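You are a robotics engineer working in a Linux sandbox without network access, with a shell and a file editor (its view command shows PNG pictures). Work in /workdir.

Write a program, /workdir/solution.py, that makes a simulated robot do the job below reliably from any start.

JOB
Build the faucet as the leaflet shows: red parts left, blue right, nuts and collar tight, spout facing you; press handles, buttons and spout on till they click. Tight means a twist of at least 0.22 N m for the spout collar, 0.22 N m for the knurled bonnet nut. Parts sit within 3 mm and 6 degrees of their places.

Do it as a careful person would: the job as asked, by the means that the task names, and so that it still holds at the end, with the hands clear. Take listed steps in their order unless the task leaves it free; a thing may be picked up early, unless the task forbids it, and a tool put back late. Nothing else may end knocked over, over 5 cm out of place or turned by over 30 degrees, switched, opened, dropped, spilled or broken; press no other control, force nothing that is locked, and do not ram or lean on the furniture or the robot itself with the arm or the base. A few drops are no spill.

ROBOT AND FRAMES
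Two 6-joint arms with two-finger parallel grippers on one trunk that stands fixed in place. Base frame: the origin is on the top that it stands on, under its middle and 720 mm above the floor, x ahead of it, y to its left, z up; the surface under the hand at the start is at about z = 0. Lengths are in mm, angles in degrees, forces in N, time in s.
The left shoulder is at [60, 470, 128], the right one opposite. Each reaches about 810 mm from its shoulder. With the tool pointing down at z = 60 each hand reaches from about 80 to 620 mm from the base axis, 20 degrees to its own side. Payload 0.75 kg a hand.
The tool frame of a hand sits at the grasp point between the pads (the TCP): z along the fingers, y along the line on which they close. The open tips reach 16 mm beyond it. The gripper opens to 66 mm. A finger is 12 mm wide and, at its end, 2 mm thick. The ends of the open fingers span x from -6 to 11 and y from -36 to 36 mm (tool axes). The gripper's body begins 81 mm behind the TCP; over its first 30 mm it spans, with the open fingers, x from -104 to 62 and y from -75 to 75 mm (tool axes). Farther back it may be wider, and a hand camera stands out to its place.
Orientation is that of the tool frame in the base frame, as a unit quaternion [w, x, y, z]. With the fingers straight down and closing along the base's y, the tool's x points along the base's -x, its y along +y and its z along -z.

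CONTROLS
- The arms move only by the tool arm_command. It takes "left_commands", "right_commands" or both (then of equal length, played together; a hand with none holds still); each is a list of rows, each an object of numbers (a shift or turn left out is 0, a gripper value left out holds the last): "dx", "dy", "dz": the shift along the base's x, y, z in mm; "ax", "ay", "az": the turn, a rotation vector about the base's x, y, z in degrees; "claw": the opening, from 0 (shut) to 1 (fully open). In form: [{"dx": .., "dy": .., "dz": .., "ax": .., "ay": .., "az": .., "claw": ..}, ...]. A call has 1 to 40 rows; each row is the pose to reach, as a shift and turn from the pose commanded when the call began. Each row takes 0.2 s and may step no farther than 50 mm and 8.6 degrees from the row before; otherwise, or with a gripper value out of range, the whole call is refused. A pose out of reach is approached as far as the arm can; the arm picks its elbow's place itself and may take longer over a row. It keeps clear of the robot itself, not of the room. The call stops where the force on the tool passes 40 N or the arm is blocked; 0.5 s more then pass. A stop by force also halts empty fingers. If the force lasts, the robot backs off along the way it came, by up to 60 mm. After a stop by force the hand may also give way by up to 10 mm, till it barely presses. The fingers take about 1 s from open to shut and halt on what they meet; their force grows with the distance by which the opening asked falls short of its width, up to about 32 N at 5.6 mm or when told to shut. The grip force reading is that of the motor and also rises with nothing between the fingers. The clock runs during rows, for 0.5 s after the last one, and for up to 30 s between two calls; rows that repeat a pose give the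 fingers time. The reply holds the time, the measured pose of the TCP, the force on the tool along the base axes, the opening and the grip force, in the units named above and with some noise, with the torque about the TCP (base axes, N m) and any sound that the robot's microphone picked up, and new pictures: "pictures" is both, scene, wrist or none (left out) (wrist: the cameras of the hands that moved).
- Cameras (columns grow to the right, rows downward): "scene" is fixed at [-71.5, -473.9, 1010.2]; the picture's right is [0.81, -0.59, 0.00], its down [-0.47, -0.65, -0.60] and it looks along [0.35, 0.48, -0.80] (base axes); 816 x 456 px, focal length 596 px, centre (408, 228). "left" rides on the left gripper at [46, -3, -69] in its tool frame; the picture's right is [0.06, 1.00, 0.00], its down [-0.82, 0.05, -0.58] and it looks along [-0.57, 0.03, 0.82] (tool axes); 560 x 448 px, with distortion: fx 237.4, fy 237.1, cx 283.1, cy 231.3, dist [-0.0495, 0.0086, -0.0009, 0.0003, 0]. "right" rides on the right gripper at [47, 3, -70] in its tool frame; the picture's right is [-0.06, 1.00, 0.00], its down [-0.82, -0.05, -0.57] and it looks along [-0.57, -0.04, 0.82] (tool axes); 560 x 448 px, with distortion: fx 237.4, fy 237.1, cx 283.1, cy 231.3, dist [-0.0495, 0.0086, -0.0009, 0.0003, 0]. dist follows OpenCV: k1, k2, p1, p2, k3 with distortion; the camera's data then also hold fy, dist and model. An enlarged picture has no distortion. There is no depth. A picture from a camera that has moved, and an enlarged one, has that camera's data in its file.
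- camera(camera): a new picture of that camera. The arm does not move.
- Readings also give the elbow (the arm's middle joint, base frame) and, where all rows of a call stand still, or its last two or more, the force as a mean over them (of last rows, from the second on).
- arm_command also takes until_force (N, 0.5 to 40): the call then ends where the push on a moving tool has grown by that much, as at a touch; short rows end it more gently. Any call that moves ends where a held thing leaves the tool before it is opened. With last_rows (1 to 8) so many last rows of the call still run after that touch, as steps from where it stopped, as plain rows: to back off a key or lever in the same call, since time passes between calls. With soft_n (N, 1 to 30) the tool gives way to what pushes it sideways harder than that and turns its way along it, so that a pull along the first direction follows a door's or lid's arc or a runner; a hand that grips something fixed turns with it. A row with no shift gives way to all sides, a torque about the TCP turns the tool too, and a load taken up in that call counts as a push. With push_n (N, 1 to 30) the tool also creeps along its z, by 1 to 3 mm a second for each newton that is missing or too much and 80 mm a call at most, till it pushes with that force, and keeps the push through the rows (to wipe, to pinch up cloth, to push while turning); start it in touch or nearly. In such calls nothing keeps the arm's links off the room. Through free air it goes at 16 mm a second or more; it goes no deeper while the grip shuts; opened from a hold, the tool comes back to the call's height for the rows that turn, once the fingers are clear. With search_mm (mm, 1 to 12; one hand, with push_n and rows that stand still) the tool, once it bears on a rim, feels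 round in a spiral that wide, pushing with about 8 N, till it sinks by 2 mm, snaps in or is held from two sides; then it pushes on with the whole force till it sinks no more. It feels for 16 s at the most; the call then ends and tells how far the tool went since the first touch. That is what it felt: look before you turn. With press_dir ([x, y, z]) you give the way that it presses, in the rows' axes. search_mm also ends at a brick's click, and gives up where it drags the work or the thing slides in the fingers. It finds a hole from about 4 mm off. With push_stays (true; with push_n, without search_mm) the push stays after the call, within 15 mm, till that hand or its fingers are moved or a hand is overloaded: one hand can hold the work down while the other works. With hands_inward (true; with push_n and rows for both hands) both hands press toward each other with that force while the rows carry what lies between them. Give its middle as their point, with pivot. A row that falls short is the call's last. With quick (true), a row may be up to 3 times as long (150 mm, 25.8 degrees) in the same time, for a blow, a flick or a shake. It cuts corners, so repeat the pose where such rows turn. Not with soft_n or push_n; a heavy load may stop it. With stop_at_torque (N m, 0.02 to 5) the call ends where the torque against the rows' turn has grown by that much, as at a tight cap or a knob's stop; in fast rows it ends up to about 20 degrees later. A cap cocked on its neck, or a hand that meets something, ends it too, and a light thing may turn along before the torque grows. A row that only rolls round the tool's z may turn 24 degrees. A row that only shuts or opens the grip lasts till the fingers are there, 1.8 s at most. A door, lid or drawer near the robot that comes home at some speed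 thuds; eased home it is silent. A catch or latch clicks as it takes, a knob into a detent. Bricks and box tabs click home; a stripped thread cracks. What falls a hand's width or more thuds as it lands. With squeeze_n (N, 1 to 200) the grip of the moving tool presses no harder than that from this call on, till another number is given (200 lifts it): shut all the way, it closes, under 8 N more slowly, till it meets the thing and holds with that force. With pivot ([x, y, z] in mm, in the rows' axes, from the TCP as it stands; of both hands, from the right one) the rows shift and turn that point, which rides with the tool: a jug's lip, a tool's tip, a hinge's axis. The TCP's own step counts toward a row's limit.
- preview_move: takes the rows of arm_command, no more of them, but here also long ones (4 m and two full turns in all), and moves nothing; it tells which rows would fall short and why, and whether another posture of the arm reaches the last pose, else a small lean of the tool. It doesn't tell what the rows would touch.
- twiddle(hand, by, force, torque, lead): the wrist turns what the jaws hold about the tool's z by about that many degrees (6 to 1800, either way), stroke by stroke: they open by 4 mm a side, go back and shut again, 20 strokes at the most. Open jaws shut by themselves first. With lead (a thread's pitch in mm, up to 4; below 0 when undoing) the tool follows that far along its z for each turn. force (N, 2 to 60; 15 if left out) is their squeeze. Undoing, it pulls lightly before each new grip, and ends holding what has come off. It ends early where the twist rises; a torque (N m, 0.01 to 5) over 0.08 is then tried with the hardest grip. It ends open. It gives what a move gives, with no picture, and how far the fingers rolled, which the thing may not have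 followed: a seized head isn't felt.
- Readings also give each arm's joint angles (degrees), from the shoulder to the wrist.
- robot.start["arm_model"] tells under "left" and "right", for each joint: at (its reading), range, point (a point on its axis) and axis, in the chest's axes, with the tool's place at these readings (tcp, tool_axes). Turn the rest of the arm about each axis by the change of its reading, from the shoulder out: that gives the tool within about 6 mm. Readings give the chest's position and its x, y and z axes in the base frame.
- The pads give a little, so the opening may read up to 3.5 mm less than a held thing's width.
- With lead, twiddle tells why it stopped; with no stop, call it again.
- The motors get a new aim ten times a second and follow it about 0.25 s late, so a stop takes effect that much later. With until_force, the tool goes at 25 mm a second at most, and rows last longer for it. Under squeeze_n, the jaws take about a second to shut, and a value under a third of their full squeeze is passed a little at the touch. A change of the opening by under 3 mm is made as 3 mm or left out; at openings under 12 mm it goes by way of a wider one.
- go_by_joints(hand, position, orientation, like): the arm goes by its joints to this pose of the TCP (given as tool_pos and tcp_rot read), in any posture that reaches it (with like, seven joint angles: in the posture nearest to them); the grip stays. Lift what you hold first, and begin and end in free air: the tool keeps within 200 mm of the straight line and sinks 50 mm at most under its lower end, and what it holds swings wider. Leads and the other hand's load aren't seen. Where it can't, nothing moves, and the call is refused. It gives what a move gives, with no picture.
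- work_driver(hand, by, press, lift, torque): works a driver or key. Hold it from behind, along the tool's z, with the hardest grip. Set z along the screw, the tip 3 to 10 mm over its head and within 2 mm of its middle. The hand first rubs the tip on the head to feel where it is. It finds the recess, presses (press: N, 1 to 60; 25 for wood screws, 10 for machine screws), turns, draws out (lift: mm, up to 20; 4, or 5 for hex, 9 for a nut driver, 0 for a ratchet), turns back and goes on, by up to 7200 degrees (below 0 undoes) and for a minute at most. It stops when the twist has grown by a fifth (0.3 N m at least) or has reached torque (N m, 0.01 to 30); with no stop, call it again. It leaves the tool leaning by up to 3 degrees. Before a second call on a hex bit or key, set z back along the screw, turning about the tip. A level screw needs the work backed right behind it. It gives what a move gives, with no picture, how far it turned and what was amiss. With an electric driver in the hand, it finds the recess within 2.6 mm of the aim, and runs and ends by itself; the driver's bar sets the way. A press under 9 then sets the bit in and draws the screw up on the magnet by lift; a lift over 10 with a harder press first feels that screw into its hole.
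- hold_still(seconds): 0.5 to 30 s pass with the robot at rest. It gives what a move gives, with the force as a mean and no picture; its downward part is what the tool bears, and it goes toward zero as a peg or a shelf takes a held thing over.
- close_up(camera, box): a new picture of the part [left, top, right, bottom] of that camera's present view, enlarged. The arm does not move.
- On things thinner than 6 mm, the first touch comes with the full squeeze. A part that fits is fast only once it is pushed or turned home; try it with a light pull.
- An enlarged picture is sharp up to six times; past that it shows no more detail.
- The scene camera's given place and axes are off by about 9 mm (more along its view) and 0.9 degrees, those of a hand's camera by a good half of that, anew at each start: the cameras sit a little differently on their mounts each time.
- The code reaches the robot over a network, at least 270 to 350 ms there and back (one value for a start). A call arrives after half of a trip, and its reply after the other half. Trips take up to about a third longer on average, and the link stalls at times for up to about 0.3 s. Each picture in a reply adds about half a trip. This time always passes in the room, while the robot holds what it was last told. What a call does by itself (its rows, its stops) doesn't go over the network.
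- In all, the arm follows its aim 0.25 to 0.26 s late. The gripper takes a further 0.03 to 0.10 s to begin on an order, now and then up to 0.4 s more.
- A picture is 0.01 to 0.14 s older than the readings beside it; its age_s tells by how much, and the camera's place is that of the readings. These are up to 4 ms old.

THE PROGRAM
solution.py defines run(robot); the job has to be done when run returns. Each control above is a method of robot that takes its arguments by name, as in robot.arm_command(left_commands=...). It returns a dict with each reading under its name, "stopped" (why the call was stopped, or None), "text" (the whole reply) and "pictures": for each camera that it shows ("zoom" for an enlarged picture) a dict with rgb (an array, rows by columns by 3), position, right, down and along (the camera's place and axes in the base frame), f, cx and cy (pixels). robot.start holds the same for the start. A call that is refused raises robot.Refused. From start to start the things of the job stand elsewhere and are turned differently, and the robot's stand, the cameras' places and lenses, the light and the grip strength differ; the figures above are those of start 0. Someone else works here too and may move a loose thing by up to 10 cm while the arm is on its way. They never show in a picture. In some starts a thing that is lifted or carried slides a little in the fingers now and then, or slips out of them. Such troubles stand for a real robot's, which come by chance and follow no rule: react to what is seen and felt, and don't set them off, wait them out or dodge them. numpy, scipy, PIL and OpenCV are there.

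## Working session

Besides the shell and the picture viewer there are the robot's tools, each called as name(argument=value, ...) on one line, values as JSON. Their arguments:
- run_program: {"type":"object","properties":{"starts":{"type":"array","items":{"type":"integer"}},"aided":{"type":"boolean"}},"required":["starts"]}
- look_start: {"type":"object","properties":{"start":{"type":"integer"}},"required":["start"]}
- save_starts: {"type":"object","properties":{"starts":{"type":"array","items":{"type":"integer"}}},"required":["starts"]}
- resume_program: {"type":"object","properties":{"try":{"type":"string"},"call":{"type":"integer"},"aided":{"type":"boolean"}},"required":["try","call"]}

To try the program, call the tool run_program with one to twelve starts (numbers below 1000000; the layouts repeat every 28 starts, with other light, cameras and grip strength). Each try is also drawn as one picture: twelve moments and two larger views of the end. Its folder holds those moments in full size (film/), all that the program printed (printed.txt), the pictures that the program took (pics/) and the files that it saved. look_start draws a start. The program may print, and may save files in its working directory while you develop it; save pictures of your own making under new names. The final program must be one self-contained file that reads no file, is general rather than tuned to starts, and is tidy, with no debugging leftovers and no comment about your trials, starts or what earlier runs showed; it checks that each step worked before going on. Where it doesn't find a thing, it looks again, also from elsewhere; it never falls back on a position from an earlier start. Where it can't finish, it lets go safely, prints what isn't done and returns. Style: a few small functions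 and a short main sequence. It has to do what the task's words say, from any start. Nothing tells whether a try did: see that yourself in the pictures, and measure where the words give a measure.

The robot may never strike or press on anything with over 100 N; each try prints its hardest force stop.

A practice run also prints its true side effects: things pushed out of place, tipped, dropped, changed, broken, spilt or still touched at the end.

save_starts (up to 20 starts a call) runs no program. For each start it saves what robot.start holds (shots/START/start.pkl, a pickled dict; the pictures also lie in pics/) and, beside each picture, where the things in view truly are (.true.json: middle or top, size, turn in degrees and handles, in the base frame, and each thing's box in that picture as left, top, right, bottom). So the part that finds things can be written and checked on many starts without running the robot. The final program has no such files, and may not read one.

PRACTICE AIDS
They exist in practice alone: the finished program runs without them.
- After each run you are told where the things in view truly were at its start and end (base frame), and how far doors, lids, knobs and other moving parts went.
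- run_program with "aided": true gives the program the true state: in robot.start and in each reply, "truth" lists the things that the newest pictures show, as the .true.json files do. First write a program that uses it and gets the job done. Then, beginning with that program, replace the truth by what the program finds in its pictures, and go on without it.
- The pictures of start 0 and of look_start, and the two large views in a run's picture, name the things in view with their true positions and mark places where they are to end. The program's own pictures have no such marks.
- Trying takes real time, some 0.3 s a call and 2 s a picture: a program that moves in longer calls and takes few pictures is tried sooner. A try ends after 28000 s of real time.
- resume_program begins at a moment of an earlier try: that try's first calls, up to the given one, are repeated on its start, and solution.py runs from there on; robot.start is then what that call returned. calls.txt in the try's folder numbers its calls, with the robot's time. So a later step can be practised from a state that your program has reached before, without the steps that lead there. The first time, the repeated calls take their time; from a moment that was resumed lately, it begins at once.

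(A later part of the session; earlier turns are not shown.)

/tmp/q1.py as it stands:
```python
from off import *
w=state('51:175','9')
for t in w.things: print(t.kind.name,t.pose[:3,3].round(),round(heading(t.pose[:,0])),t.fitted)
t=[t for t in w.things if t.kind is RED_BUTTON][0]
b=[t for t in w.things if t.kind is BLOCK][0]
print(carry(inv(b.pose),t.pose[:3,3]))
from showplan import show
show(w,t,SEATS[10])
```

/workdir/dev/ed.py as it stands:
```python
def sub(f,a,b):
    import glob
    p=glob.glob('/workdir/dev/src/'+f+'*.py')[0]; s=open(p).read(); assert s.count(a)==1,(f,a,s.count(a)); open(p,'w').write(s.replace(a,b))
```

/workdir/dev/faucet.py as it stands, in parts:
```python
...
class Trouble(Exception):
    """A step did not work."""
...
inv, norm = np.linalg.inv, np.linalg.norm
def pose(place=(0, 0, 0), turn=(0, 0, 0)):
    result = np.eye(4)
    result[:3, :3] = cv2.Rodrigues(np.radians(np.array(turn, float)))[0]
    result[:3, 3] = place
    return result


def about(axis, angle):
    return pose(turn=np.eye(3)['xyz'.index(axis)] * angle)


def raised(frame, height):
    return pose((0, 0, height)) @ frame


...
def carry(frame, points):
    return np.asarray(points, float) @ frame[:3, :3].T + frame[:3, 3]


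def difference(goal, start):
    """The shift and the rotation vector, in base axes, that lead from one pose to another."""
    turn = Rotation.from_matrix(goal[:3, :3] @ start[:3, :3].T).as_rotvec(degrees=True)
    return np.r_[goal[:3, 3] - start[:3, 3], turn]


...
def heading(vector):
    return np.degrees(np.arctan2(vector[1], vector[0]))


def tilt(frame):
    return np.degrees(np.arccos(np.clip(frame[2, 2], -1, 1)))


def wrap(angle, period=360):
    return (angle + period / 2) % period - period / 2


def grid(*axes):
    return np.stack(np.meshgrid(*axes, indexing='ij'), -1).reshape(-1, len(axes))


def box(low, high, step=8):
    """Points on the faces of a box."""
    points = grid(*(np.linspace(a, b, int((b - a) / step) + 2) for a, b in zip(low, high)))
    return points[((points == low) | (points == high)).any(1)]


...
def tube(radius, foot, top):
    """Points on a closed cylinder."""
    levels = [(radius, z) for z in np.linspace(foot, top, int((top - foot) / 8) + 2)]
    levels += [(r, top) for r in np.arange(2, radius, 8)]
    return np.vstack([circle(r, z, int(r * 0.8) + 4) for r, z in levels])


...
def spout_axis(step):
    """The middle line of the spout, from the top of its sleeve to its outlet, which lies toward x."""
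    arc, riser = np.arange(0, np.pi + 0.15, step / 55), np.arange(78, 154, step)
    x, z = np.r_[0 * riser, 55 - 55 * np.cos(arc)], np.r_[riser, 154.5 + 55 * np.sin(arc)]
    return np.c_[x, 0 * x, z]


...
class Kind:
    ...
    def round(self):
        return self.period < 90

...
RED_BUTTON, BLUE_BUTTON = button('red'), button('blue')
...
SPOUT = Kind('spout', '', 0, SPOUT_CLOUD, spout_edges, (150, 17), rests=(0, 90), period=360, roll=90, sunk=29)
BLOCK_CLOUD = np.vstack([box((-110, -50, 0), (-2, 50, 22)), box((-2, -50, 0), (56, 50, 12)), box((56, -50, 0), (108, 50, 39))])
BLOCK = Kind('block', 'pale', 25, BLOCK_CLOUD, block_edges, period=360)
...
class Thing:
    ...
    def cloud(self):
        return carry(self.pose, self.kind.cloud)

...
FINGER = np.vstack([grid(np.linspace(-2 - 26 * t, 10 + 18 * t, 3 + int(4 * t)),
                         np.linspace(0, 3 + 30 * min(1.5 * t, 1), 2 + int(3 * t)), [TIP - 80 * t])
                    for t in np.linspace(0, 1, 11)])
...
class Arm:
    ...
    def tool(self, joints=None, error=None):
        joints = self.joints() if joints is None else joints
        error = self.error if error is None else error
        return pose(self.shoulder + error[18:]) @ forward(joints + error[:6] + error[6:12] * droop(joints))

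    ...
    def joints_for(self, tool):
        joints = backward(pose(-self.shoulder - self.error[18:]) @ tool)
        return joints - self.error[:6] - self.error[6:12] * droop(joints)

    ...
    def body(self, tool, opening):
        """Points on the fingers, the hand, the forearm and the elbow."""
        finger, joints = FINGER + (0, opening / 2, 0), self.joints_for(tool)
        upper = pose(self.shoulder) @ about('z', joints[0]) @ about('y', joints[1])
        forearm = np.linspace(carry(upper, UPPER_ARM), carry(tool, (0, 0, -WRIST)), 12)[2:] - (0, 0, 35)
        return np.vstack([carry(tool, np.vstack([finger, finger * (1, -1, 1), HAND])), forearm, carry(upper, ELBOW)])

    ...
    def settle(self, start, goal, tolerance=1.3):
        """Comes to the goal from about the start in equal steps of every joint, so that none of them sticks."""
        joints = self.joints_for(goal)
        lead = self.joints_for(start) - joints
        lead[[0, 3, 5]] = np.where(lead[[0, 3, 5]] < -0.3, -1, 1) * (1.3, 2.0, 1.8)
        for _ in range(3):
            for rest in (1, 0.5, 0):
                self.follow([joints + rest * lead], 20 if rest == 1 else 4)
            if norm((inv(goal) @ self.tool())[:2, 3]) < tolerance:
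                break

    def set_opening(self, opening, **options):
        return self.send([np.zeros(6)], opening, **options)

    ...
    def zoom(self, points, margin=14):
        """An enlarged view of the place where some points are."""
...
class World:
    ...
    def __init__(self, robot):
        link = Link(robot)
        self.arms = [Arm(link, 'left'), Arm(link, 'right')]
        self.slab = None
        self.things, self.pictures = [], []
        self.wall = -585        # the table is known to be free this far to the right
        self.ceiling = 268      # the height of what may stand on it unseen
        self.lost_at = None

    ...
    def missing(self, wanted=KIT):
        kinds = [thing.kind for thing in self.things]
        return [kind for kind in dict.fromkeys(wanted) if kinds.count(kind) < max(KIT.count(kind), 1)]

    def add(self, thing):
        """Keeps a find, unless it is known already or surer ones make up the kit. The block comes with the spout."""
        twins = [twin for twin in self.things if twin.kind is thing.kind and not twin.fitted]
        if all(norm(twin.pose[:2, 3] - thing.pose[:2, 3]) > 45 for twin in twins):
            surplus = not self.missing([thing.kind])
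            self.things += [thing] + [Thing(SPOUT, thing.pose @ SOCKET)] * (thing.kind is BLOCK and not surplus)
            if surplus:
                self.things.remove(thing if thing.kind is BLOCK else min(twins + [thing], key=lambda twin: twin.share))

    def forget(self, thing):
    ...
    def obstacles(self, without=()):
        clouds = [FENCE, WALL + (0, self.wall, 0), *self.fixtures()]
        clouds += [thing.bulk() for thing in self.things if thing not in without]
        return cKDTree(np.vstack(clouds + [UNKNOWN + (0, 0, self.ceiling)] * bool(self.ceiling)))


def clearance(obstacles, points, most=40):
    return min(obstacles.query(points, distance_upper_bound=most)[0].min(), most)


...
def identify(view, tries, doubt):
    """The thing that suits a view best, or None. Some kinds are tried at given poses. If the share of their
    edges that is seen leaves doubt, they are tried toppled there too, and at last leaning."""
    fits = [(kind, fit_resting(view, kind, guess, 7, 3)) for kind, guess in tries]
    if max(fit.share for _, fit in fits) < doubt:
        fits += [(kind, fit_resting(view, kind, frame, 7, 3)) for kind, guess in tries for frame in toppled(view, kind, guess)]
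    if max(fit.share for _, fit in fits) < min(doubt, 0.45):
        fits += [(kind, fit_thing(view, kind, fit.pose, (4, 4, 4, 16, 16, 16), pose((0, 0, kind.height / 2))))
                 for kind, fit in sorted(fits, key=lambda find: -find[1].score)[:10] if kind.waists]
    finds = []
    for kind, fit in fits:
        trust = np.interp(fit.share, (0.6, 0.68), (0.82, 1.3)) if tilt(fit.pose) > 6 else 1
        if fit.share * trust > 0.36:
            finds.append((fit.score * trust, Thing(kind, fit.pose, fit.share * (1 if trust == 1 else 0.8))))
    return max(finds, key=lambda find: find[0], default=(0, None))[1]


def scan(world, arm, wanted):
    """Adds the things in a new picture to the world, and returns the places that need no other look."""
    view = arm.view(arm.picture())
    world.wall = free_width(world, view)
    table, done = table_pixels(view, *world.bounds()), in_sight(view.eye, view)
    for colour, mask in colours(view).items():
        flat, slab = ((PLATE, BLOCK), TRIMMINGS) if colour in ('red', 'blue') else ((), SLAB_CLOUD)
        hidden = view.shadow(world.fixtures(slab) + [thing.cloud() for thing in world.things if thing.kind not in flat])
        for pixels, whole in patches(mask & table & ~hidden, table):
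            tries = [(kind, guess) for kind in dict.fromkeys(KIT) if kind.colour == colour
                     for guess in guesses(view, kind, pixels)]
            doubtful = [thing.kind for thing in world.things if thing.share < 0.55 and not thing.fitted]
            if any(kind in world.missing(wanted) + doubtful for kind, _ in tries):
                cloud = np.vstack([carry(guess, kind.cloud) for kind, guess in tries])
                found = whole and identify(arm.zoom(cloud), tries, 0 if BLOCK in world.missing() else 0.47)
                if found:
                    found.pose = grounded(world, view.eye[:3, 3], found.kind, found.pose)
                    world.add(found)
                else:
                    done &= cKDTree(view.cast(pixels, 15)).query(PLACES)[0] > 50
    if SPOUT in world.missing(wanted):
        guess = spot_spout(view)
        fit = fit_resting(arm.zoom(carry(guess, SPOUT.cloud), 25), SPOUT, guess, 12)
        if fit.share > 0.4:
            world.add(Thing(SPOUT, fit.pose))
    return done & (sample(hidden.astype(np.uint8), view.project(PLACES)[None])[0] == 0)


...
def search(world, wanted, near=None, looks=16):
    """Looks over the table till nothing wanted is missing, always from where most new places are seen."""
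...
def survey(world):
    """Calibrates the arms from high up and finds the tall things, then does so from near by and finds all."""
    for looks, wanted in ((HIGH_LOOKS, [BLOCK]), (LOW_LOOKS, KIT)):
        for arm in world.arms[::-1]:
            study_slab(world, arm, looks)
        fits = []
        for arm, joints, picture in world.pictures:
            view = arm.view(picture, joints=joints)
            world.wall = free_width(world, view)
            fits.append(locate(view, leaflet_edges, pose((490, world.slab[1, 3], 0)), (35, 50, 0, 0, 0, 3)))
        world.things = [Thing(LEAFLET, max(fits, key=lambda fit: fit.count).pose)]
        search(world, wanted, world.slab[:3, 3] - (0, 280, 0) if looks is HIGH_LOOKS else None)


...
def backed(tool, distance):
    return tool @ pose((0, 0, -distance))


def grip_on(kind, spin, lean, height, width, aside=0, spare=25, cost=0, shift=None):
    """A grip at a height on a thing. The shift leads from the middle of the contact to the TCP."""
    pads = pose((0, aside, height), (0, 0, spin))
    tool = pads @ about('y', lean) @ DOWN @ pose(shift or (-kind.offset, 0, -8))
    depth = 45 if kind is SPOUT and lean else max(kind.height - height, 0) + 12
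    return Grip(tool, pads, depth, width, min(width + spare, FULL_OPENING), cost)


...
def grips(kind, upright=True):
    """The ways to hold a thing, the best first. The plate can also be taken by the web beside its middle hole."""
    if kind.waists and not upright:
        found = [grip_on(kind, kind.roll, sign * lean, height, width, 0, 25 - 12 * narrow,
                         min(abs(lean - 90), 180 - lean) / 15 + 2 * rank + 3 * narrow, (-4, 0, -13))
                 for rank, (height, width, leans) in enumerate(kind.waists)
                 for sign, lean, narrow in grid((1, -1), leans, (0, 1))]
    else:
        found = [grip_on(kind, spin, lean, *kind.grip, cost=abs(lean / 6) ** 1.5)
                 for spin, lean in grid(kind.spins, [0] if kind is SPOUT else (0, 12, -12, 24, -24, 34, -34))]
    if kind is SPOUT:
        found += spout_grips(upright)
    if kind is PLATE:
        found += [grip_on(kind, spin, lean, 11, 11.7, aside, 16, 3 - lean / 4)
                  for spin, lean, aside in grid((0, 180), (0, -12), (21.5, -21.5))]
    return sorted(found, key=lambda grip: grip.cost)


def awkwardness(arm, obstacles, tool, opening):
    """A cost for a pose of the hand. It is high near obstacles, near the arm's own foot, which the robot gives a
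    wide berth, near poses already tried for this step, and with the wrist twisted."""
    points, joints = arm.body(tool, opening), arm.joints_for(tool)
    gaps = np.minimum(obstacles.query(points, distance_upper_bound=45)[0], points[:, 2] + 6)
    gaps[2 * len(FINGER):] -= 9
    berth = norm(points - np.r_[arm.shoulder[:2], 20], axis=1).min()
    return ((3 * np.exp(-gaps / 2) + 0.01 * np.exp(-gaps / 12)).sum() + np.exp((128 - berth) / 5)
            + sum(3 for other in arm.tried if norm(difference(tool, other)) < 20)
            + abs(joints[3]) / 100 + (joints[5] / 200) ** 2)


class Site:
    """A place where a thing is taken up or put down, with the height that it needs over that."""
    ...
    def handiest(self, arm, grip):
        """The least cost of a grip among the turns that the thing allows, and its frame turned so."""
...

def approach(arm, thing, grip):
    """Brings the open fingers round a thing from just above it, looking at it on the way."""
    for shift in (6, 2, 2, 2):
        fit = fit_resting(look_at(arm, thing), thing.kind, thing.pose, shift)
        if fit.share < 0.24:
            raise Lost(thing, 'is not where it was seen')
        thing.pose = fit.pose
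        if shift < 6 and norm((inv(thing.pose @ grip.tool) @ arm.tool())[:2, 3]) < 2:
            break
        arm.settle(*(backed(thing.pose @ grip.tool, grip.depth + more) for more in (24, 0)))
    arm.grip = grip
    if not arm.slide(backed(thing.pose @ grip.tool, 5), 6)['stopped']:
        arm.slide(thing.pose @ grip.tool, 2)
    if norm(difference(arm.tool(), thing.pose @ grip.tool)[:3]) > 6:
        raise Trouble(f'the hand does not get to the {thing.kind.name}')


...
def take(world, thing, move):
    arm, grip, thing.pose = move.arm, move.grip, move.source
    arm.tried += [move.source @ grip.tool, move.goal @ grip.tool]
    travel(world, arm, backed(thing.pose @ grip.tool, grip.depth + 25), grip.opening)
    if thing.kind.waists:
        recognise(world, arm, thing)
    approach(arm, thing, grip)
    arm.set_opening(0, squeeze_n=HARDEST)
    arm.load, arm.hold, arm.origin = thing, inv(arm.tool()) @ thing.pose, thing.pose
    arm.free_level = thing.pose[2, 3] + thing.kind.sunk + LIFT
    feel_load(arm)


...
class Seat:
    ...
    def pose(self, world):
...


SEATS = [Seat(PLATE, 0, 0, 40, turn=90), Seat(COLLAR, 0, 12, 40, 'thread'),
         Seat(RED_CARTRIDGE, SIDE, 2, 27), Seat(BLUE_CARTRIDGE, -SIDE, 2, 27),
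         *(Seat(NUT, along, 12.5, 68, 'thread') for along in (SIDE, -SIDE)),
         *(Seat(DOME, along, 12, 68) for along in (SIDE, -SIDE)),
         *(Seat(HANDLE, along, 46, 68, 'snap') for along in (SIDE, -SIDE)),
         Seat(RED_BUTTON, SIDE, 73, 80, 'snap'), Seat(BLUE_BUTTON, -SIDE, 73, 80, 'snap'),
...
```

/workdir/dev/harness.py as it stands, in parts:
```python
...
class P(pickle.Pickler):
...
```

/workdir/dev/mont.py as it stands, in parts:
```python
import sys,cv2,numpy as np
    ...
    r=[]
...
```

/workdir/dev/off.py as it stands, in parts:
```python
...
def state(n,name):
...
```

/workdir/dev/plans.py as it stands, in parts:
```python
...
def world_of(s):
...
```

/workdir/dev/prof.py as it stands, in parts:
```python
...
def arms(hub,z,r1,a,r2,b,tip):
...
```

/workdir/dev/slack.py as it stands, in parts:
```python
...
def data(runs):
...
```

```bash
cd /workdir; cp -r dev/src dev/src_v11; cat > /tmp/ed1.py <<'E'
import sys; sys.path.insert(0,'dev')
from ed import sub
sub('a','''def box(low, high, step=8):
    """Points on the faces of a box."""
    points = grid(*(np.linspace(a, b, int((b - a) / step) + 2) for a, b in zip(low, high)))
''','''def solid(low, high, step=4):
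    """Points that fill a box."""
    return grid(*(np.linspace(a, b, int((b - a) / step) + 2) for a, b in zip(low, high)))


def box(low, high, step=8):
    """Points on the faces of a box."""
    points = solid(low, high, step)
''')
sub('c','''BLOCK_CLOUD = np.vstack([box((-110, -50, 0), (-2, 50, 22)), box((-2, -50, 0), (56, 50, 12)), box((56, -50, 0), (108, 50, 39))])''',
'''BLOCK_CLOUD = np.vstack([solid((near, -50, 0), (far, 50, top)) for near, far, top in ((-110, -2, 22), (-2, 56, 12), (56, 108, 39))])''')
sub('h','''        found = [grip_on(kind, spin, lean, *kind.grip, cost=abs(lean / 6) ** 1.5)
                 for spin, lean in grid(kind.spins, [0] if kind is SPOUT else (0, 12, -12, 24, -24, 34, -34))]''',
'''        leans = [0] if kind is SPOUT else (0, 12, -12, 24, -24, 34, -34)
        found = [grip_on(kind, spin, lean, *kind.grip, 0, 25 - 12 * narrow, abs(lean / 6) ** 1.5 + 4 * narrow)
                 for spin, lean, narrow in grid(kind.spins, leans, (0, 1) if kind.waists else [0])]''')
sub('h','''sum(3 for other in arm.tried if norm(difference(tool, other)) < 20)''','''sum(cost for other, cost in arm.tried if norm(difference(tool, other)) < 20)''')
sub('i','''    arm, grip, thing.pose = move.arm, move.grip, move.source
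    arm.tried += [move.source @ grip.tool, move.goal @ grip.tool]
''','''    """Grips a thing. Should the step be repeated, this grip costs more, and much more if the hand never got there."""
    arm, grip, thing.pose = move.arm, move.grip, move.source
    arm.tried.append((move.source @ grip.tool, 12))
''')
sub('i','''    approach(arm, thing, grip)
    arm.set_opening(0, squeeze_n=HARDEST)
''','''    approach(arm, thing, grip)
    arm.tried[-1:] = [(frame @ grip.tool, 3) for frame in (move.source, move.goal)]
    arm.set_opening(0, squeeze_n=HARDEST)
''')
sub('d','''            if norm((inv(goal) @ self.tool())[:2, 3]) < tolerance:
                break
''','''            miss = (inv(goal) @ self.tool())[:3, 3]
            if miss[2] < -7:
                raise Trouble(f'something is in the way of the {self.side} hand')
            if norm(miss[:2]) < tolerance:
                break
''')
sub('g','''        if fit.share * trust > 0.36:''','''        if fit.share * trust > (0.43 if kind is BLOCK else 0.36):''')
sub('g','''                found = whole and identify(arm.zoom(cloud), tries, 0 if BLOCK in world.missing() else 0.47)''',
'''                found = (whole or colour == BLOCK.colour) and identify(arm.zoom(cloud), tries, 0.47)''')
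sub('g','''    for looks, wanted in ((HIGH_LOOKS, [BLOCK]), (LOW_LOOKS, KIT)):
''','''    world.ceiling = 268
    for looks in (HIGH_LOOKS, LOW_LOOKS):
''')
sub('g','''        search(world, wanted, world.slab[:3, 3] - (0, 280, 0) if looks is HIGH_LOOKS else None)''',
'''        search(world, [BLOCK], world.slab[:3, 3] - (0, 280, 0))
        if world.missing([BLOCK]):
            raise Trouble('the block with the spout was not found')
    search(world, KIT)''')
sub('e','''        self.ceiling = 268      # the height''','''        self.ceiling = 0        # the height''')
E
python3 /tmp/ed1.py; grep -n "tried\|ceiling\|identify\|def survey\|def scan" dev/*.py | grep -v "^dev/faucet" | head -30; cat dev/run_find.py; cat dev/body_full.py
```

```text
dev/plans.py:6:    for a in w.arms: a.error=a.error*0; a.tried=[]
dev/plans.py:7:    c,T=L[s]; w.slab=pose((*c,50)); w.things=[Thing(K[n],p) for n,p in T]; w.ceiling=0; w.wall=min(-600,c[1]-700); w.pictures=[]
dev/run_find.py:10:wrapf(F,'identify',_ident); wrapf(F,'scan',_scan)
dev/showplan.py:4:    for a in w.arms: a.tried=[]
def _ident(r,view,tries,doubt):
    if r is None: H.FITS.clear(); QUIET[0]=1; return len(H.VIEWS),time.time()
    QUIET[0]=0; H.VIEWS[-1].update(tries=[(k.name,g) for k,g in tries],tag='id '+tries[0][0].colour); best={}
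    for n,sh,sc in H.FITS: best[n]=max(best.get(n,(0,0)),(sc,sh))
    t=r[0]; dbg('  IDENT v',len(H.VIEWS)-1,tries[0][0].colour,tries[0][1][:2,3],'->',t and (t.kind.name,t.kind.rest(t.pose),t.pose[:3,3].round()),' '.join(f'{n}:{sh:.2f}/{sc:.0f}' for n,(sc,sh) in best.items()),'%.1fs'%(time.time()-r[1][1]))
def _scan(r,w,arm,*a):
    if r is None: H.TAG[0]='scan'; return
    dbg('SCAN',arm.side,arm.tool()[:3,3],arm.joints(),'sees',r[0].sum(),'wall',w.wall,'missing',[k.name for k in w.missing()])
H.FITS=[]
wrapf(F,'identify',_ident); wrapf(F,'scan',_scan)
def score(R,w):
    T=stub.things_from(stub.all_truth(R)); out=[]
    for t in w.things:
        c=[o for o in T if o.kind is t.kind]
        if not c: out.append(t.kind.name+' ?'); continue
        o=min(c,key=lambda o:norm(o.pose[:2,3]-t.pose[:2,3])); d=difference(t.pose,o.pose)
        out.append(f"{t.kind.name} {norm(d[:2]):.0f},z{d[2]:.0f}"+('' if t.kind.round and t.kind is not LEAFLET else f",a{wrap(d[5],t.kind.period if t.kind is not LEAFLET else 360):.0f}"))
    dbg('SCORE','; '.join(out),'MISSING',[k.name for k in w.missing()],'wall',w.wall,'slab',w.slab[:2,3],'views',len(H.VIEWS))
def _slab(r,w,arm,p):
    if r is None: H.TAG[0]='slab'; return
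    dbg('slab',arm.side,r[0],w.slab is not None and w.slab[:2,3],arm.joints())
wrapf(F,'sight_slab',_slab)
AIDED=False
def _draw(r,arm):
    if r is None: dbg('  DRAW')
wrapf(F,'draw_out',_draw)
def main(R):
    w=World(R); todo=list(SEATS)
    try:
        persist(w,survey); H.snapshot(w,'surveyed'); dbg('SURVEY',[(t.kind.name,t.pose[:3,3].round().tolist()) for t in w.things],w.missing())
        for i,seat in enumerate(SEATS):
            build(w,seat); H.snapshot(w,str(i))
    except Trouble as t: F.print('GIVING UP',t)
    persist(w,finish)
```

```bash
cd /workdir; cat > /tmp/ed2.py <<'E'
import sys; sys.path.insert(0,'dev')
from ed import sub
sub('g','''if thing.share < 0.55 and not thing.fitted]''','''if thing.share < 0.55 and not thing.fitted and thing.kind.grip]''')
sub('e','''            surplus = not self.missing([thing.kind])
            self.things += [thing] + [Thing(SPOUT, thing.pose @ SOCKET)] * (thing.kind is BLOCK and not surplus)
            if surplus:
                self.things.remove(thing if thing.kind is BLOCK else min(twins + [thing], key=lambda twin: twin.share))
''','''            surplus = not self.missing([thing.kind])
            self.things += [thing] + [Thing(SPOUT, thing.pose @ SOCKET)] * (thing.kind is BLOCK)
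            if surplus:
                self.things.remove(min(twins + [thing], key=lambda twin: twin.share))
''')
E
python3 /tmp/ed2.py; dev/py /tmp/q1.py | tail -3; (dev/py dev/plans.py all $(seq 0 13) > /tmp/pa2.txt 2>&1 &) ; sleep 3; dev/py dev/plans.py all $(seq 14 27) > /tmp/pb2.txt 2>&1; sleep 20; cat /tmp/pa2.txt /tmp/pb2.txt | cut -c1-260
```

```text
[136.08  29.51  -0.17]
   red button right cost 27.3 (12.8 hid 0.0, 0.5) lean 12 open 32 h 19 slant 0.01 [120. -60.   0.] tilt 0 5s
   red button left cost 1.1 (0.8 hid 0.0, 0.3) lean 0 open 44 h 19 slant 0.00 [291. 156. 123.] tilt 0 1s
0 x285 y60 pla:L8 col:L1 car:R11/12>L0 car:R2[j54] nut:L2 nut:L6/12[j53] dom:L10/24 dom:L6/12[j50] han:L1 han:R1 but:R12/12[b129]>L1 but:R1 spo:R6/40 18s
1 x285 y-140 pla:L19/12>(120,-120,75,t0)R7 col:R10/12[j38] car:R0 car:R0 nut:L6/12[j52] nut:L9>R2 dom:L6/12[j50] dom:R3[j54] han:R1 han:R0 but:R1 but:R2[b125] spo:R2 19s
2 x235 y10 pla:L8 col:L1 car:L2[j51] car:R0 nut:L2 nut:L11/24 dom:L2 dom:R7/12 han:R8>L1 han:R0 but:R8>L1 but:R0 spo:R7>(378,-228,39,t0)R4/30 16s
3 x285 y-240 pla:R19w>(220,0,30,t0)R8 col:L7>R1 car:R0 car:R1 nut:L9>R2 nut:L9>R2 dom:R2 dom:R2 han:R0 han:R0 but:R1 but:R1 spo:R1 25s
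4 x285 y-240 pla:R14 col:L11/12>R1 car:R0 car:R1 nut:L9>R2 nut:L9>R2 dom:L9>R2 dom:R2 han:R0 han:R0 but:R1 but:R0 spo:R2 29s
5 x235 y110 pla:L8 col:L1 car:R7>L0 car:R5/12 nut:L2 nut:L5[b123] dom:L2 dom:L2 han:L5/12[j49] han:R6/12 but:R10>L2[j50] but:L2 spo:R9>(346,-180,32,t0)R7/40 19s
6 x285 y60 pla:L8 col:L3 car:R7>L0 car:R0 nut:L5/12 nut:L6/12[j53] dom:L2 dom:L7/12[j50] han:R10/12>L0 han:R1 but:R28/34>L1 but:R1 spo:R9>(403,-216,32,t0)R6/40 23s
7 x285 y60 pla:L8 col:L1 car:R7>L0 car:R0 nut:L2 nut:L6/12[j53] dom:L2 dom:L6/12[j50] han:R9[j47]>L0 han:R1 but:R37/24[j47]>L1 but:R5/12[b128] spo:R10>(405,-211,30,t0)R6/40 17s
8 x285 y-40 pla:L11/12 col:L4/12 car:R8/12[j44] car:R5/12 nut:L2 nut:L9>R2 dom:L2 dom:L9>R2 han:L10/24[j55] han:R0 but:R19/24[b118] but:R0 spo:R6>(358,-309,32,t0)R4/30 34s
9 x285 y60 pla:L19w>(120,120,105,t0)L7 col:L1 car:R7>L0 car:R1 nut:L2 nut:L9/12[j53][b129] dom:L2 dom:L6/12[j50] han:R7>L0 han:R12 but:R8>L1 but:R6/12 spo:R9>(399,-219,35,t0)R6/40 35s
10 x285 y-40 pla:L11/12 col:L4/12 car:R8/12[j42] car:R11/24 nut:L12/24[b125] nut:L9>R2 dom:L2 dom:R3 han:R7>L1 han:R0 but:R12/24 but:R4/12 spo:R6>(406,-308,31,t0)R4/30 35s
11 x235 y-190 pla:R15/12[j43] col:L8>R1 car:R0 car:R0 nut:L9>R2 nut:R8/12[j49] dom:L9>R3 dom:R6/12 han:R0 han:R0 but:R1 but:R4/12 spo:R1 33s
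12 x285 y-140 pla:L16>(140,-60,90,t0)R7 col:L7>R1 car:R7/66>(160,-280,-75,t0)R0 car:R0 nut:L7/12[j52] nut:L9>R2 dom:L6/12[j50] dom:L9>R2 han:R1 han:R0 but:R19/135>(227,-507,-108,t90)R18/102>(120,-209,-153,t90)L9/45>(120,260,-75,t0)L6/12[j47] but:R1 spo:R2 209s
13 x285 y-240 pla:R12[j43] col:L7>R1 car:R0 car:R0 nut:L9>R2 nut:L9>R2 dom:L9>R2 dom:R2 han:R4 but:R0 but:R1 spo:R1 30s
14 x285 y-40 pla:L20>(460,200,165,t0)L11/12 col:L4/12 car:R8/12[j44] car:R0 nut:L3[b129] nut:L9>R2 dom:L2 dom:L9>R2 han:R7>L1 han:R0 but:L4/12 but:R5/12 spo:R6>(449,-326,40,t0)R4/30 30s
15 x285 y-40 pla:L13/12 col:L4/12 car:R8/12[j44] car:R0 nut:L2 nut:L9>R2 dom:L2 dom:L9>R2 han:R7>L1 han:R10/24 but:R8>L1 but:R1 spo:R6>(396,-317,26,t0)R4/30 27s
16 x285 y-90 pla:L19/24 col:R10/24 car:R18/24[b117] car:R0 nut:L3[j54] nut:L9>R2 dom:L3[j52] dom:R2 han:R4/12 han:R4 but:R4/12 but:R0 spo:R6>(354,-363,30,t0)R4/30 22s
17 x285 y-190 pla:L18>(240,60,0,t0)R10[j47] col:L7>R1 car:R6/12[b124] car:R0 nut:L9>R2 nut:L9>R2 dom:L9>R2 dom:R2 han:R4/12 han:R0 but:R4/12 but:R4/12 spo:R2 38s
18 x285 y-240 pla:R12/12 col:L10/12>R1 car:R0 car:R0 nut:L9>R2 nut:L9>R2 dom:L9>R2 dom:R3 han:R0 but:R1 but:R12/24[b123] spo:R1 34s
19 x285 y-40 pla:L14/12 col:L4/12 car:R8/12[j44] car:R0 nut:L2 nut:L9>R2 dom:L2 dom:L9>R2 han:L6/12[j43] han:R1 but:R8>L1 but:R9/24 spo:R6>(391,-330,29,t0)R4/30 37s
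20 x235 y110 pla:L18w>(260,360,15,t0)L8 col:L1 car:R16/24>L0 car:R5/12 nut:L2 nut:L7/12[b128] dom:L1 dom:L2 han:R12/12>L0 han:R2[j49] but:R39/90>(333,-373,-45,t90)R10/45>(300,-420,15,t0)R11/12>L1 but:R5/12 spo:R12>(366,-138,33,t0)R7/40 142s
21 x285 y-40 pla:L12/12 col:L4/12 car:L0 car:R2 nut:L3[b129] nut:L20/24[b124]>R2 dom:L2 dom:R4[j51] han:R10/24 han:R0 but:R9/24 but:R9 spo:R6>(405,-311,30,t0)R4/30 30s
22 x285 y-140 pla:R13/12[j53] col:L7>R1 car:R5/12[b128] car:R0 nut:L7/12[j52] nut:L9>R2 dom:L6/12[j50] dom:L9>R2 han:R1 han:R0 but:R2 but:R12/24 spo:R2 41s
23 x285 y60 pla:L8 col:L1 car:L9/24 car:R5/12 nut:L6/12[b125] nut:L6/12[j53] dom:L2 dom:L6/12[j50] han:R8[j54]>L0 han:R1 but:L4/12 but:R14/24 spo:R9>(358,-210,31,t0)R6/40 17s
24 x285 y-90 pla:L19/24 col:L8>R1 car:R3/12 car:R4/12[b126] nut:L3[j54] nut:L9>R2 dom:L3[j52] dom:R3[j53] han:R4/12 han:R2[b126] but:R7/12 but:R0 spo:R6>(433,-350,29,t0)R4/30 22s
25 x285 y-190 pla:L20w>(160,0,-135,t0)R9 col:L11/12>R1 car:R0 car:R1 nut:L9>R2 nut:L9>R2 dom:R7/12[j48] dom:R2 han:R0 han:R0 but:R1 but:R0 spo:R2 32s
26 x285 y-40 pla:L11/12 col:L5/12 car:R8/12[j44] car:R0 nut:L2 nut:L9>R2 dom:L2 dom:L9>R2 han:L5/12[j47] han:R0 but:R12/24 but:R4/12 spo:R6>(408,-359,26,t0)R4/30 31s
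27 x285 y-240 pla:L23>(240,80,-30,t0)R16/12[j41] col:L11/12>R1 car:R1 car:R0 nut:L9>R2 nut:L9>R2 dom:R2 dom:R2 han:R0 han:R0 but:R10/24 spo:R1 45s
```

```bash
cd /workdir; cat > /tmp/q2.py <<'E'
from off import *
import plans
def table(w,t,N=8):
    ob=w.obstacles([t]); S=Site(ob,t.kind,t.pose,28); rows=[]
    b=[o for o in w.things if o.kind is BLOCK][0]; sp=[o for o in w.things if o.kind is SPOUT][0]
    bt=cKDTree(carry(b.pose,np.vstack([solid((a,-50,0),(c,50,z),1.5) for a,c,z in ((-110,-2,22),(-2,56,12),(56,108,39))]))); st=cKDTree(sp.cloud())
    print(t.kind.name,'in block frame',carry(inv(b.pose),t.pose[:3,3]),'block',b.pose[:2,3],heading(b.pose[:,0]))
    for arm in w.arms:
      arm.tried=[]
      for g in grips(t.kind):
        c,f=S.handiest(arm,g)
        if c<60:
            T=f@g.tool; P=arm.body(T,g.opening); n=2*len(FINGER)
            rows.append((c+g.cost,arm.side,'site %.1f lean %.0f open %.0f closing %.0f | finger-block %.1f hand-block %.1f finger-spout %.1f hand-spout %.1f j %s'%(c,180-tilt(g.tool),g.opening,heading(T[:,1]),clearance(bt,P[:n]),clearance(bt,P[n:]),clearance(st,P[:n]),clearance(st,P[n:]),arm.joints_for(T).round())))
    for r in sorted(rows)[:N]: print('  %.1f'%r[0],*r[1:])
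if __name__=='__main__':
    w=state('51:175','9'); table(w,[t for t in w.things if t.kind is RED_BUTTON][0])
    for s in (6,7,23,0):
        w=plans.world_of(s)
        for seat in SEATS[:10]:
            c=[t for t in w.things if t.kind is seat.kind and not t.fitted]
            for t in c[:1]: t.pose=seat.pose(w); t.fitted=True
        table(w,[t for t in w.things if t.kind is (BLUE_BUTTON if s==23 else RED_BUTTON)][0],5)
E
dev/py /tmp/q2.py
```

```text
red button in block frame [136.08  29.51  -0.17] block [ 323.89 -215.5 ] -0.19974694094299106
  19.7 right site 12.8 lean 12 open 32 closing 165 | finger-block 0.4 hand-block 40.0 finger-spout 21.5 hand-spout 22.2 j [ 37.  40.  68.  -3.  82. -37.]
  22.6 right site 19.8 lean 12 open 44 closing 165 | finger-block 0.4 hand-block 40.0 finger-spout 21.2 hand-spout 22.2 j [ 37.  40.  68.  -3.  82. -37.]
  27.0 right site 15.0 lean 24 open 32 closing 165 | finger-block 0.5 hand-block 40.0 finger-spout 26.5 hand-spout 26.2 j [ 40.  49.  53.  -9.  98. -36.]
  30.3 right site 22.3 lean 24 open 44 closing -180 | finger-block 0.1 hand-block 40.0 finger-spout 16.1 hand-spout 32.8 j [ 42.  45.  61. -13.  91. -47.]
  41.9 right site 24.4 lean 34 open 32 closing -165 | finger-block 0.3 hand-block 40.0 finger-spout 14.0 hand-spout 35.4 j [ 46.  46.  63. -24.  91. -56.]
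  42.2 right site 24.8 lean 34 open 32 closing 15 | finger-block 0.4 hand-block 40.0 finger-spout 11.7 hand-spout 26.5 j [ 46.  45.  64. -24.  90. 124.]
  42.6 right site 30.6 lean 24 open 32 closing 0 | finger-block 0.2 hand-block 40.0 finger-spout 15.6 hand-spout 18.9 j [ 41.  44.  62. -13.  90. 132.]
  45.8 right site 32.3 lean 34 open 44 closing -180 | finger-block 0.3 hand-block 40.0 finger-spout 19.4 hand-spout 37.4 j [ 44.  52.  51. -19. 101. -47.]
red button in block frame [164.51  40.28   0.  ] block [ 317. -218.] 2.0000000000000027
  19.4 right site 6.0 lean 34 open 44 closing -152 | finger-block 1.0 hand-block 40.0 finger-spout 22.3 hand-spout 22.1 j [ 48.  47.  62. -32.  85. -63.]
  20.3 right site 2.9 lean 34 open 32 closing -152 | finger-block 4.9 hand-block 40.0 finger-spout 28.1 hand-spout 22.1 j [ 48.  47.  62. -32.  85. -63.]
  24.6 right site 24.6 lean 0 open 44 closing 163 | finger-block 11.9 hand-block 40.0 finger-spout 28.2 hand-spout 15.1 j [ 36.  39.  70.   0.  71. -37.]
  25.3 right site 17.3 lean 24 open 44 closing -167 | finger-block 8.0 hand-block 40.0 finger-spout 26.7 hand-spout 27.5 j [ 44.  48.  56. -20.  88. -56.]
  25.4 right site 17.4 lean 24 open 44 closing 13 | finger-block 8.6 hand-block 40.0 finger-spout 24.1 hand-spout 18.0 j [ 43.  47.  58. -21.  88. 123.]
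red button in block frame [136.  28.   0.] block [ 320. -210.] 0.0
  28.9 right site 16.9 lean 24 open 32 closing 162 | finger-block 0.5 hand-block 40.0 finger-spout 25.8 hand-spout 21.7 j [ 41.  51.  52. -12.  98. -30.]
  31.9 right site 25.1 lean 12 open 32 closing 162 | finger-block 0.3 hand-block 40.0 finger-spout 20.9 hand-spout 19.0 j [ 39.  41.  67.  -7.  82. -32.]
  32.1 right site 24.1 lean 24 open 44 closing 177 | finger-block 0.3 hand-block 40.0 finger-spout 15.6 hand-spout 28.6 j [ 43.  47.  59. -16.  92. -42.]
  34.9 right site 32.0 lean 12 open 44 closing 162 | finger-block 0.5 hand-block 40.0 finger-spout 21.1 hand-spout 19.0 j [ 39.  41.  67.  -7.  82. -32.]
  42.6 right site 25.1 lean 34 open 32 closing -168 | finger-block 0.7 hand-block 40.0 finger-spout 13.2 hand-spout 35.0 j [ 47.  48.  60. -27.  93. -51.]
blue button in block frame [  40.71 -131.73    0.  ] block [ 273. -211.] 1.0000000000000013
  12.9 right site 4.9 lean 24 open 44 closing -8 | finger-block 40.0 hand-block 40.0 finger-spout 40.0 hand-spout 20.5 j [ 10.  -3. 141.  37.  40.  80.]
  15.3 right site 1.8 lean 34 open 44 closing -8 | finger-block 40.0 hand-block 40.0 finger-spout 40.0 hand-spout 29.0 j [  2.  -0. 143.  53.  44.  59.]
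  16.7 right site 4.7 lean 24 open 32 closing -8 | finger-block 40.0 hand-block 40.0 finger-spout 40.0 hand-spout 20.5 j [ 10.  -3. 141.  37.  40.  80.]
  19.2 right site 1.7 lean 34 open 32 closing -8 | finger-block 40.0 hand-block 40.0 finger-spout 40.0 hand-spout 29.0 j [  2.  -0. 143.  53.  44.  59.]
red button in block frame [  17.07 -144.91    0.  ] block [ 275. -236.] -31.000000000000007
  4.7 right site 1.9 lean 12 open 44 closing -132 | finger-block 40.0 hand-block 40.0 finger-spout 40.0 hand-spout 28.9 j [ 48. -18. 152. -17.  47. -79.]
  8.7 right site 1.8 lean 12 open 32 closing -132 | finger-block 40.0 hand-block 40.0 finger-spout 40.0 hand-spout 28.9 j [ 48. -18. 152. -17.  47. -79.]
  8.9 right site 0.9 lean 24 open 44 closing -147 | finger-block 40.0 hand-block 40.0 finger-spout 40.0 hand-spout 40.0 j [ 58. -10. 149. -27.  55. -46.]
  10.1 right site 2.1 lean 24 open 44 closing 33 | finger-block 40.0 hand-block 40.0 finger-spout 40.0 hand-spout 23.2 j [ 57. -11. 149. -27.  55. 132.]
  12.8 right site 0.8 lean 24 open 32 closing -147 | finger-block 40.0 hand-block 40.0 finger-spout 40.0 hand-spout 40.0 j [ 58. -10. 149. -27.  55. -46.]
```

```bash
cd /workdir; cat > /tmp/q3.py <<'E'
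from off import *
w=state('51:175','9'); t=[t for t in w.things if t.kind is RED_BUTTON][0]; arm=w.arms[1]; arm.tried=[]
ob=w.obstacles([t]); b=[o for o in w.things if o.kind is BLOCK][0]; sp=[o for o in w.things if o.kind is SPOUT][0]
bt=cKDTree(carry(b.pose,np.vstack([solid((a,-50,0),(c,50,z),1.5) for a,c,z in ((-110,-2,22),(-2,56,12),(56,108,39))]))); st=cKDTree(sp.cloud())
print(sp.pose)
rows=[]
for lean in (0,12,-12,24,-24):
  g=grip_on(t.kind,0,lean,*t.kind.grip,0,13)
  for a in range(0,360,15):
    T=t.pose@about('z',a)@g.tool; tools=(T,backed(T,g.depth+25),raised(T,28)); P=arm.body(T,g.opening); n=2*len(FINGER)
    fb=clearance(bt,P[:n]); hs=min(clearance(st,arm.body(x,g.opening)[n:]) for x in tools)
    if fb>1.5 and hs>5:
        print(lean,'closing %.0f cam toward %.0f'%(heading(T[:,1]),heading(T[:,0])),'fb %.1f hs %.1f'%(fb,hs),all(map(arm.reaches,tools)),[round(awkwardness(arm,ob,x,g.opening),1) for x in tools[:2]],'j3',[round(arm.joints_for(x)[2]) for x in tools],arm.joints_for(T).round())
E
dev/py /tmp/q3.py; ls -d runs/*_start{7,35,63,91,119,147} 2>/dev/null
```

```text
[[  -0.      1.      0.01  406.97]
 [  -1.     -0.     -0.04 -215.85]
 [  -0.04   -0.01    1.     10.5 ]
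 [   0.      0.      0.      1.  ]]
0 closing 90 cam toward -180 fb 14.9 hs 7.3 True [np.float64(245.2), np.float64(138.7)] j3 [79, 76, 77] [34. 33. 79.  5. 68. 32.]
0 closing 75 cam toward 165 fb 6.7 hs 5.5 True [np.float64(1284.7), np.float64(1231.0)] j3 [80, 77, 78] [34. 33. 80.  5. 68. 47.]
12 closing 90 cam toward -180 fb 19.8 hs 11.7 True [np.float64(194.8), np.float64(2.9)] j3 [67, 61, 64] [31. 41. 67. 11. 83. 28.]
12 closing 105 cam toward -165 fb 13.7 hs 9.1 True [np.float64(512.4), np.float64(13.8)] j3 [65, 58, 62] [32. 42. 65.  8. 85. 15.]
12 closing 120 cam toward -150 fb 5.9 hs 7.9 True [np.float64(833.5), np.float64(14.3)] j3 [63, 57, 61] [34. 43. 63.  6. 86.  2.]
12 closing 60 cam toward 150 fb 4.8 hs 6.0 True [np.float64(628.3), np.float64(226.8)] j3 [73, 69, 71] [29. 37. 73. 15. 76. 55.]
12 closing 75 cam toward 165 fb 11.9 hs 9.8 True [np.float64(117.3), np.float64(0.6)] j3 [70, 64, 67] [30. 39. 70. 13. 80. 42.]
-12 closing -105 cam toward -15 fb 10.5 hs 6.6 True [np.float64(389.1), np.float64(47.6)] j3 [71, 66, 69] [  31.   38.   71.   13.   79. -138.]
24 closing 135 cam toward -135 fb 2.1 hs 7.3 False [np.float64(462.6), np.float64(287.7)] j3 [44, 22, 40] [ 36.  54.  44.   1. 106. -11.]
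24 closing 45 cam toward 135 fb 2.2 hs 6.1 True [np.float64(494.7), np.float64(54.2)] j3 [74, 69, 72] [25. 39. 74. 28. 78. 61.]
24 closing 60 cam toward 150 fb 8.2 hs 5.3 True [np.float64(171.8), np.float64(1.1)] j3 [66, 60, 64] [26. 43. 66. 24. 86. 50.]
-24 closing -120 cam toward -30 fb 7.1 hs 5.5 True [np.float64(241.0), np.float64(2.0)] j3 [67, 61, 65] [  26.   42.   67.   25.   85. -129.]
-24 closing -105 cam toward -15 fb 14.4 hs 5.4 True [np.float64(155.1), np.float64(17.7)] j3 [60, 52, 58] [  28.   46.   60.   21.   93. -141.]
runs/031_start7
runs/032_start7
runs/033_start7
runs/034_start7
runs/035_start35
runs/042_start119
```

```bash
cd /workdir; cat > /tmp/ed3.py <<'E'
import sys; sys.path.insert(0,'dev')
from ed import sub
sub('c','''SPOUT_BERTH = np.vstack([tube(16, 0, z + 11) + (x, 0, 0) for x, _, z in spout_axis(14)[5:]])''',
'''SPOUT_BERTH = np.vstack([SPOUT_CLOUD] + [tube(min(11 + x / 8, 17), 0, z + 11) + (x, 0, 0) for x, _, z in spout_axis(14)[5:]])''')
sub('h','''    gaps[2 * len(FINGER):] -= 9
''','''    hits = (gaps < 2.6).sum()
    gaps[2 * len(FINGER):] -= 9
''')
sub('h','''.sum() + np.exp((128 - berth) / 5)''','''.sum() + 4 * hits + np.exp((128 - berth) / 5)''')
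E
python3 /tmp/ed3.py; dev/py /tmp/q2.py
```

```text
red button in block frame [136.08  29.51  -0.17] block [ 323.89 -215.5 ] -0.19974694094299106
  37.4 right site 30.6 lean 12 open 32 closing 150 | finger-block 0.4 hand-block 40.0 finger-spout 31.1 hand-spout 10.8 j [ 36.  42.  65.  -0.  85. -24.]
  42.9 right site 30.9 lean 24 open 32 closing 165 | finger-block 0.5 hand-block 40.0 finger-spout 26.5 hand-spout 26.2 j [ 40.  49.  53.  -9.  98. -36.]
  47.9 right site 45.1 lean 12 open 44 closing 150 | finger-block 0.5 hand-block 40.0 finger-spout 31.2 hand-spout 10.8 j [ 36.  42.  65.  -0.  85. -24.]
  74.3 right site 56.8 lean 34 open 32 closing 0 | finger-block 0.5 hand-block 40.0 finger-spout 21.1 hand-spout 18.8 j [ 44.  51.  53. -19. 101. 133.]
red button in block frame [164.51  40.28   0.  ] block [ 317. -218.] 2.0000000000000027
  15.7 right site 15.7 lean 0 open 44 closing 163 | finger-block 11.9 hand-block 40.0 finger-spout 28.2 hand-spout 15.1 j [ 36.  39.  70.   0.  71. -37.]
  19.7 right site 15.7 lean 0 open 32 closing 163 | finger-block 16.9 hand-block 40.0 finger-spout 29.1 hand-spout 15.1 j [ 36.  39.  70.   0.  71. -37.]
  20.2 right site 2.7 lean 34 open 32 closing -152 | finger-block 4.9 hand-block 40.0 finger-spout 28.1 hand-spout 22.1 j [ 48.  47.  62. -32.  85. -63.]
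  21.2 right site 3.8 lean 34 open 32 closing 28 | finger-block 4.5 hand-block 40.0 finger-spout 27.2 hand-spout 14.3 j [ 47.  46.  63. -32.  84. 116.]
  22.4 right site 10.4 lean 24 open 32 closing -152 | finger-block 6.2 hand-block 40.0 finger-spout 25.9 hand-spout 9.9 j [ 45.  43.  66. -23.  79. -67.]
red button in block frame [136.  28.   0.] block [ 320. -210.] 0.0
  36.1 right site 29.3 lean 12 open 32 closing 162 | finger-block 0.3 hand-block 40.0 finger-spout 20.9 hand-spout 19.0 j [ 39.  41.  67.  -7.  82. -32.]
  44.6 right site 32.6 lean 24 open 32 closing 162 | finger-block 0.5 hand-block 40.0 finger-spout 25.8 hand-spout 21.7 j [ 41.  51.  52. -12.  98. -30.]
  61.2 right site 47.7 lean 34 open 44 closing -123 | finger-block 5.2 hand-block 40.0 finger-spout 14.8 hand-spout 6.6 j [  25.   46.   63.   28.   90. -127.]
  64.5 right site 47.0 lean 34 open 32 closing -123 | finger-block 8.5 hand-block 40.0 finger-spout 17.5 hand-spout 6.6 j [  25.   46.   63.   28.   90. -127.]
blue button in block frame [  40.71 -131.73    0.  ] block [ 273. -211.] 1.0000000000000013
  15.1 right site 7.1 lean 24 open 44 closing -8 | finger-block 40.0 hand-block 40.0 finger-spout 40.0 hand-spout 20.5 j [ 10.  -3. 141.  37.  40.  80.]
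  15.5 right site 2.0 lean 34 open 44 closing -8 | finger-block 40.0 hand-block 40.0 finger-spout 40.0 hand-spout 29.0 j [  2.  -0. 143.  53.  44.  59.]
  18.8 right site 6.8 lean 24 open 32 closing -8 | finger-block 40.0 hand-block 40.0 finger-spout 40.0 hand-spout 20.5 j [ 10.  -3. 141.  37.  40.  80.]
  19.3 right site 1.8 lean 34 open 32 closing -8 | finger-block 40.0 hand-block 40.0 finger-spout 40.0 hand-spout 29.0 j [  2.  -0. 143.  53.  44.  59.]
red button in block frame [  17.07 -144.91    0.  ] block [ 275. -236.] -31.000000000000007
  4.7 right site 1.9 lean 12 open 44 closing -132 | finger-block 40.0 hand-block 40.0 finger-spout 40.0 hand-spout 28.9 j [ 48. -18. 152. -17.  47. -79.]
  8.7 right site 1.9 lean 12 open 32 closing -132 | finger-block 40.0 hand-block 40.0 finger-spout 40.0 hand-spout 28.9 j [ 48. -18. 152. -17.  47. -79.]
  8.9 right site 0.9 lean 24 open 44 closing -147 | finger-block 40.0 hand-block 40.0 finger-spout 40.0 hand-spout 40.0 j [ 58. -10. 149. -27.  55. -46.]
  10.3 right site 2.3 lean 24 open 44 closing 33 | finger-block 40.0 hand-block 40.0 finger-spout 40.0 hand-spout 23.2 j [ 57. -11. 149. -27.  55. 132.]
  12.9 right site 0.9 lean 24 open 32 closing -147 | finger-block 40.0 hand-block 40.0 finger-spout 40.0 hand-spout 40.0 j [ 58. -10. 149. -27.  55. -46.]
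```

```bash
cd /workdir; cat >> /tmp/q3.py <<'E'
for lean,cl in ((12,75),(12,90),(-12,-105),(24,60),(0,90)):
  g=grip_on(t.kind,0,lean,*t.kind.grip,0,13)
  T=min((t.pose@about('z',a)@g.tool for a in range(0,360,15)),key=lambda T:abs(wrap(heading(T[:,1])-cl))); P=arm.body(T,g.opening); d,i=ob.query(P)
  print(lean,cl)
  for k in np.argsort(d)[:5]: print('   ',k>=2*len(FINGER),carry(inv(T),P[k]).round(),round(d[k],1),carry(inv(sp.pose),ob.data[i[k]]).round())
E
dev/py /tmp/q3.py | tail -43
```

```text
0 closing 90 cam toward -180 fb 14.9 hs 7.3 True [np.float64(53.5), np.float64(22.1)] j3 [79, 76, 77] [34. 33. 79.  5. 68. 32.]
0 closing 75 cam toward 165 fb 6.7 hs 5.5 True [np.float64(571.4), np.float64(598.4)] j3 [80, 77, 78] [34. 33. 80.  5. 68. 47.]
12 closing 90 cam toward -180 fb 19.8 hs 11.7 True [np.float64(228.3), np.float64(0.5)] j3 [67, 61, 64] [31. 41. 67. 11. 83. 28.]
12 closing 105 cam toward -165 fb 13.7 hs 9.1 True [np.float64(150.6), np.float64(2.0)] j3 [65, 58, 62] [32. 42. 65.  8. 85. 15.]
12 closing 120 cam toward -150 fb 5.9 hs 7.9 True [np.float64(116.6), np.float64(1.6)] j3 [63, 57, 61] [34. 43. 63.  6. 86.  2.]
12 closing 60 cam toward 150 fb 4.8 hs 6.0 True [np.float64(610.1), np.float64(176.8)] j3 [73, 69, 71] [29. 37. 73. 15. 76. 55.]
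12 closing 75 cam toward 165 fb 11.9 hs 9.8 True [np.float64(115.6), np.float64(0.5)] j3 [70, 64, 67] [30. 39. 70. 13. 80. 42.]
-12 closing -105 cam toward -15 fb 10.5 hs 6.6 True [np.float64(259.5), np.float64(16.4)] j3 [71, 66, 69] [  31.   38.   71.   13.   79. -138.]
24 closing 135 cam toward -135 fb 2.1 hs 7.3 False [np.float64(393.0), np.float64(285.2)] j3 [44, 22, 40] [ 36.  54.  44.   1. 106. -11.]
24 closing 45 cam toward 135 fb 2.2 hs 6.1 True [np.float64(485.3), np.float64(52.4)] j3 [74, 69, 72] [25. 39. 74. 28. 78. 61.]
24 closing 60 cam toward 150 fb 8.2 hs 5.3 True [np.float64(127.6), np.float64(1.3)] j3 [66, 60, 64] [26. 43. 66. 24. 86. 50.]
-24 closing -120 cam toward -30 fb 7.1 hs 5.5 True [np.float64(256.2), np.float64(1.7)] j3 [67, 61, 65] [  26.   42.   67.   25.   85. -129.]
-24 closing -105 cam toward -15 fb 14.4 hs 5.4 True [np.float64(204.6), np.float64(12.3)] j3 [60, 52, 58] [  28.   46.   60.   21.   93. -141.]
12 75
    True [  70.  -76. -186.] 2.8 [ 31.   9. 212.]
    True [  89.  -95. -191.] 3.6 [ 42. -14. 220.]
    True [ 32. -76. -80.] 9.1 [ 39.  16. 101.]
    True [ 32. -76. -91.] 11.8 [ 39.  16. 109.]
    False [ 15. -33.  -8.] 12.0 [-1. 25. 25.]
12 90
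    True [  86.  -57. -180.] 1.5 [ 19.  12. 212.]
    True [ 110.  -72. -184.] 2.2 [ 34.  -9. 218.]
    True [ 66. -12. -58.] 11.3 [-10.   5.  87.]
    True [ 66. -12. -67.] 11.8 [-10.   5.  95.]
    True [ 66. -12. -76.] 12.7 [-10.   6. 103.]
-12 -105
    True [ -69.   77. -187.] 2.4 [ 30.   5. 218.]
    True [-36.  76. -91.] 3.4 [ 33.  15. 117.]
    True [-36.  76. -80.] 3.9 [ 33.  15. 101.]
    True [ -36.   76. -101.] 4.7 [ 33.  15. 125.]
    True [-36.  62. -80.] 5.3 [ 25.  14. 102.]
24 60
    True [  85. -132. -182.] 2.6 [ 79. -11. 219.]
    True [  68. -110. -180.] 3.7 [ 68.  17. 211.]
    False [ 15. -33.  -8.] 8.2 [-5. 25. 29.]
    True [ 32. -76. -80.] 8.5 [ 39.  16. 101.]
    False [ 14. -28.   0.] 9.1 [-8. 25. 21.]
0 90
    True [  62.  -45. -197.] 5.9 [ 12.  -3. 212.]
    True [ 57. -12. -58.] 7.3 [-14.  -3.  72.]
    True [ 49. -12. -58.] 8.7 [-14.   3.  72.]
    True [ 66. -12. -58.] 9.2 [-11.  -8.  72.]
    True [  32.  -76. -112.] 10.0 [ 39.  16. 132.]
```

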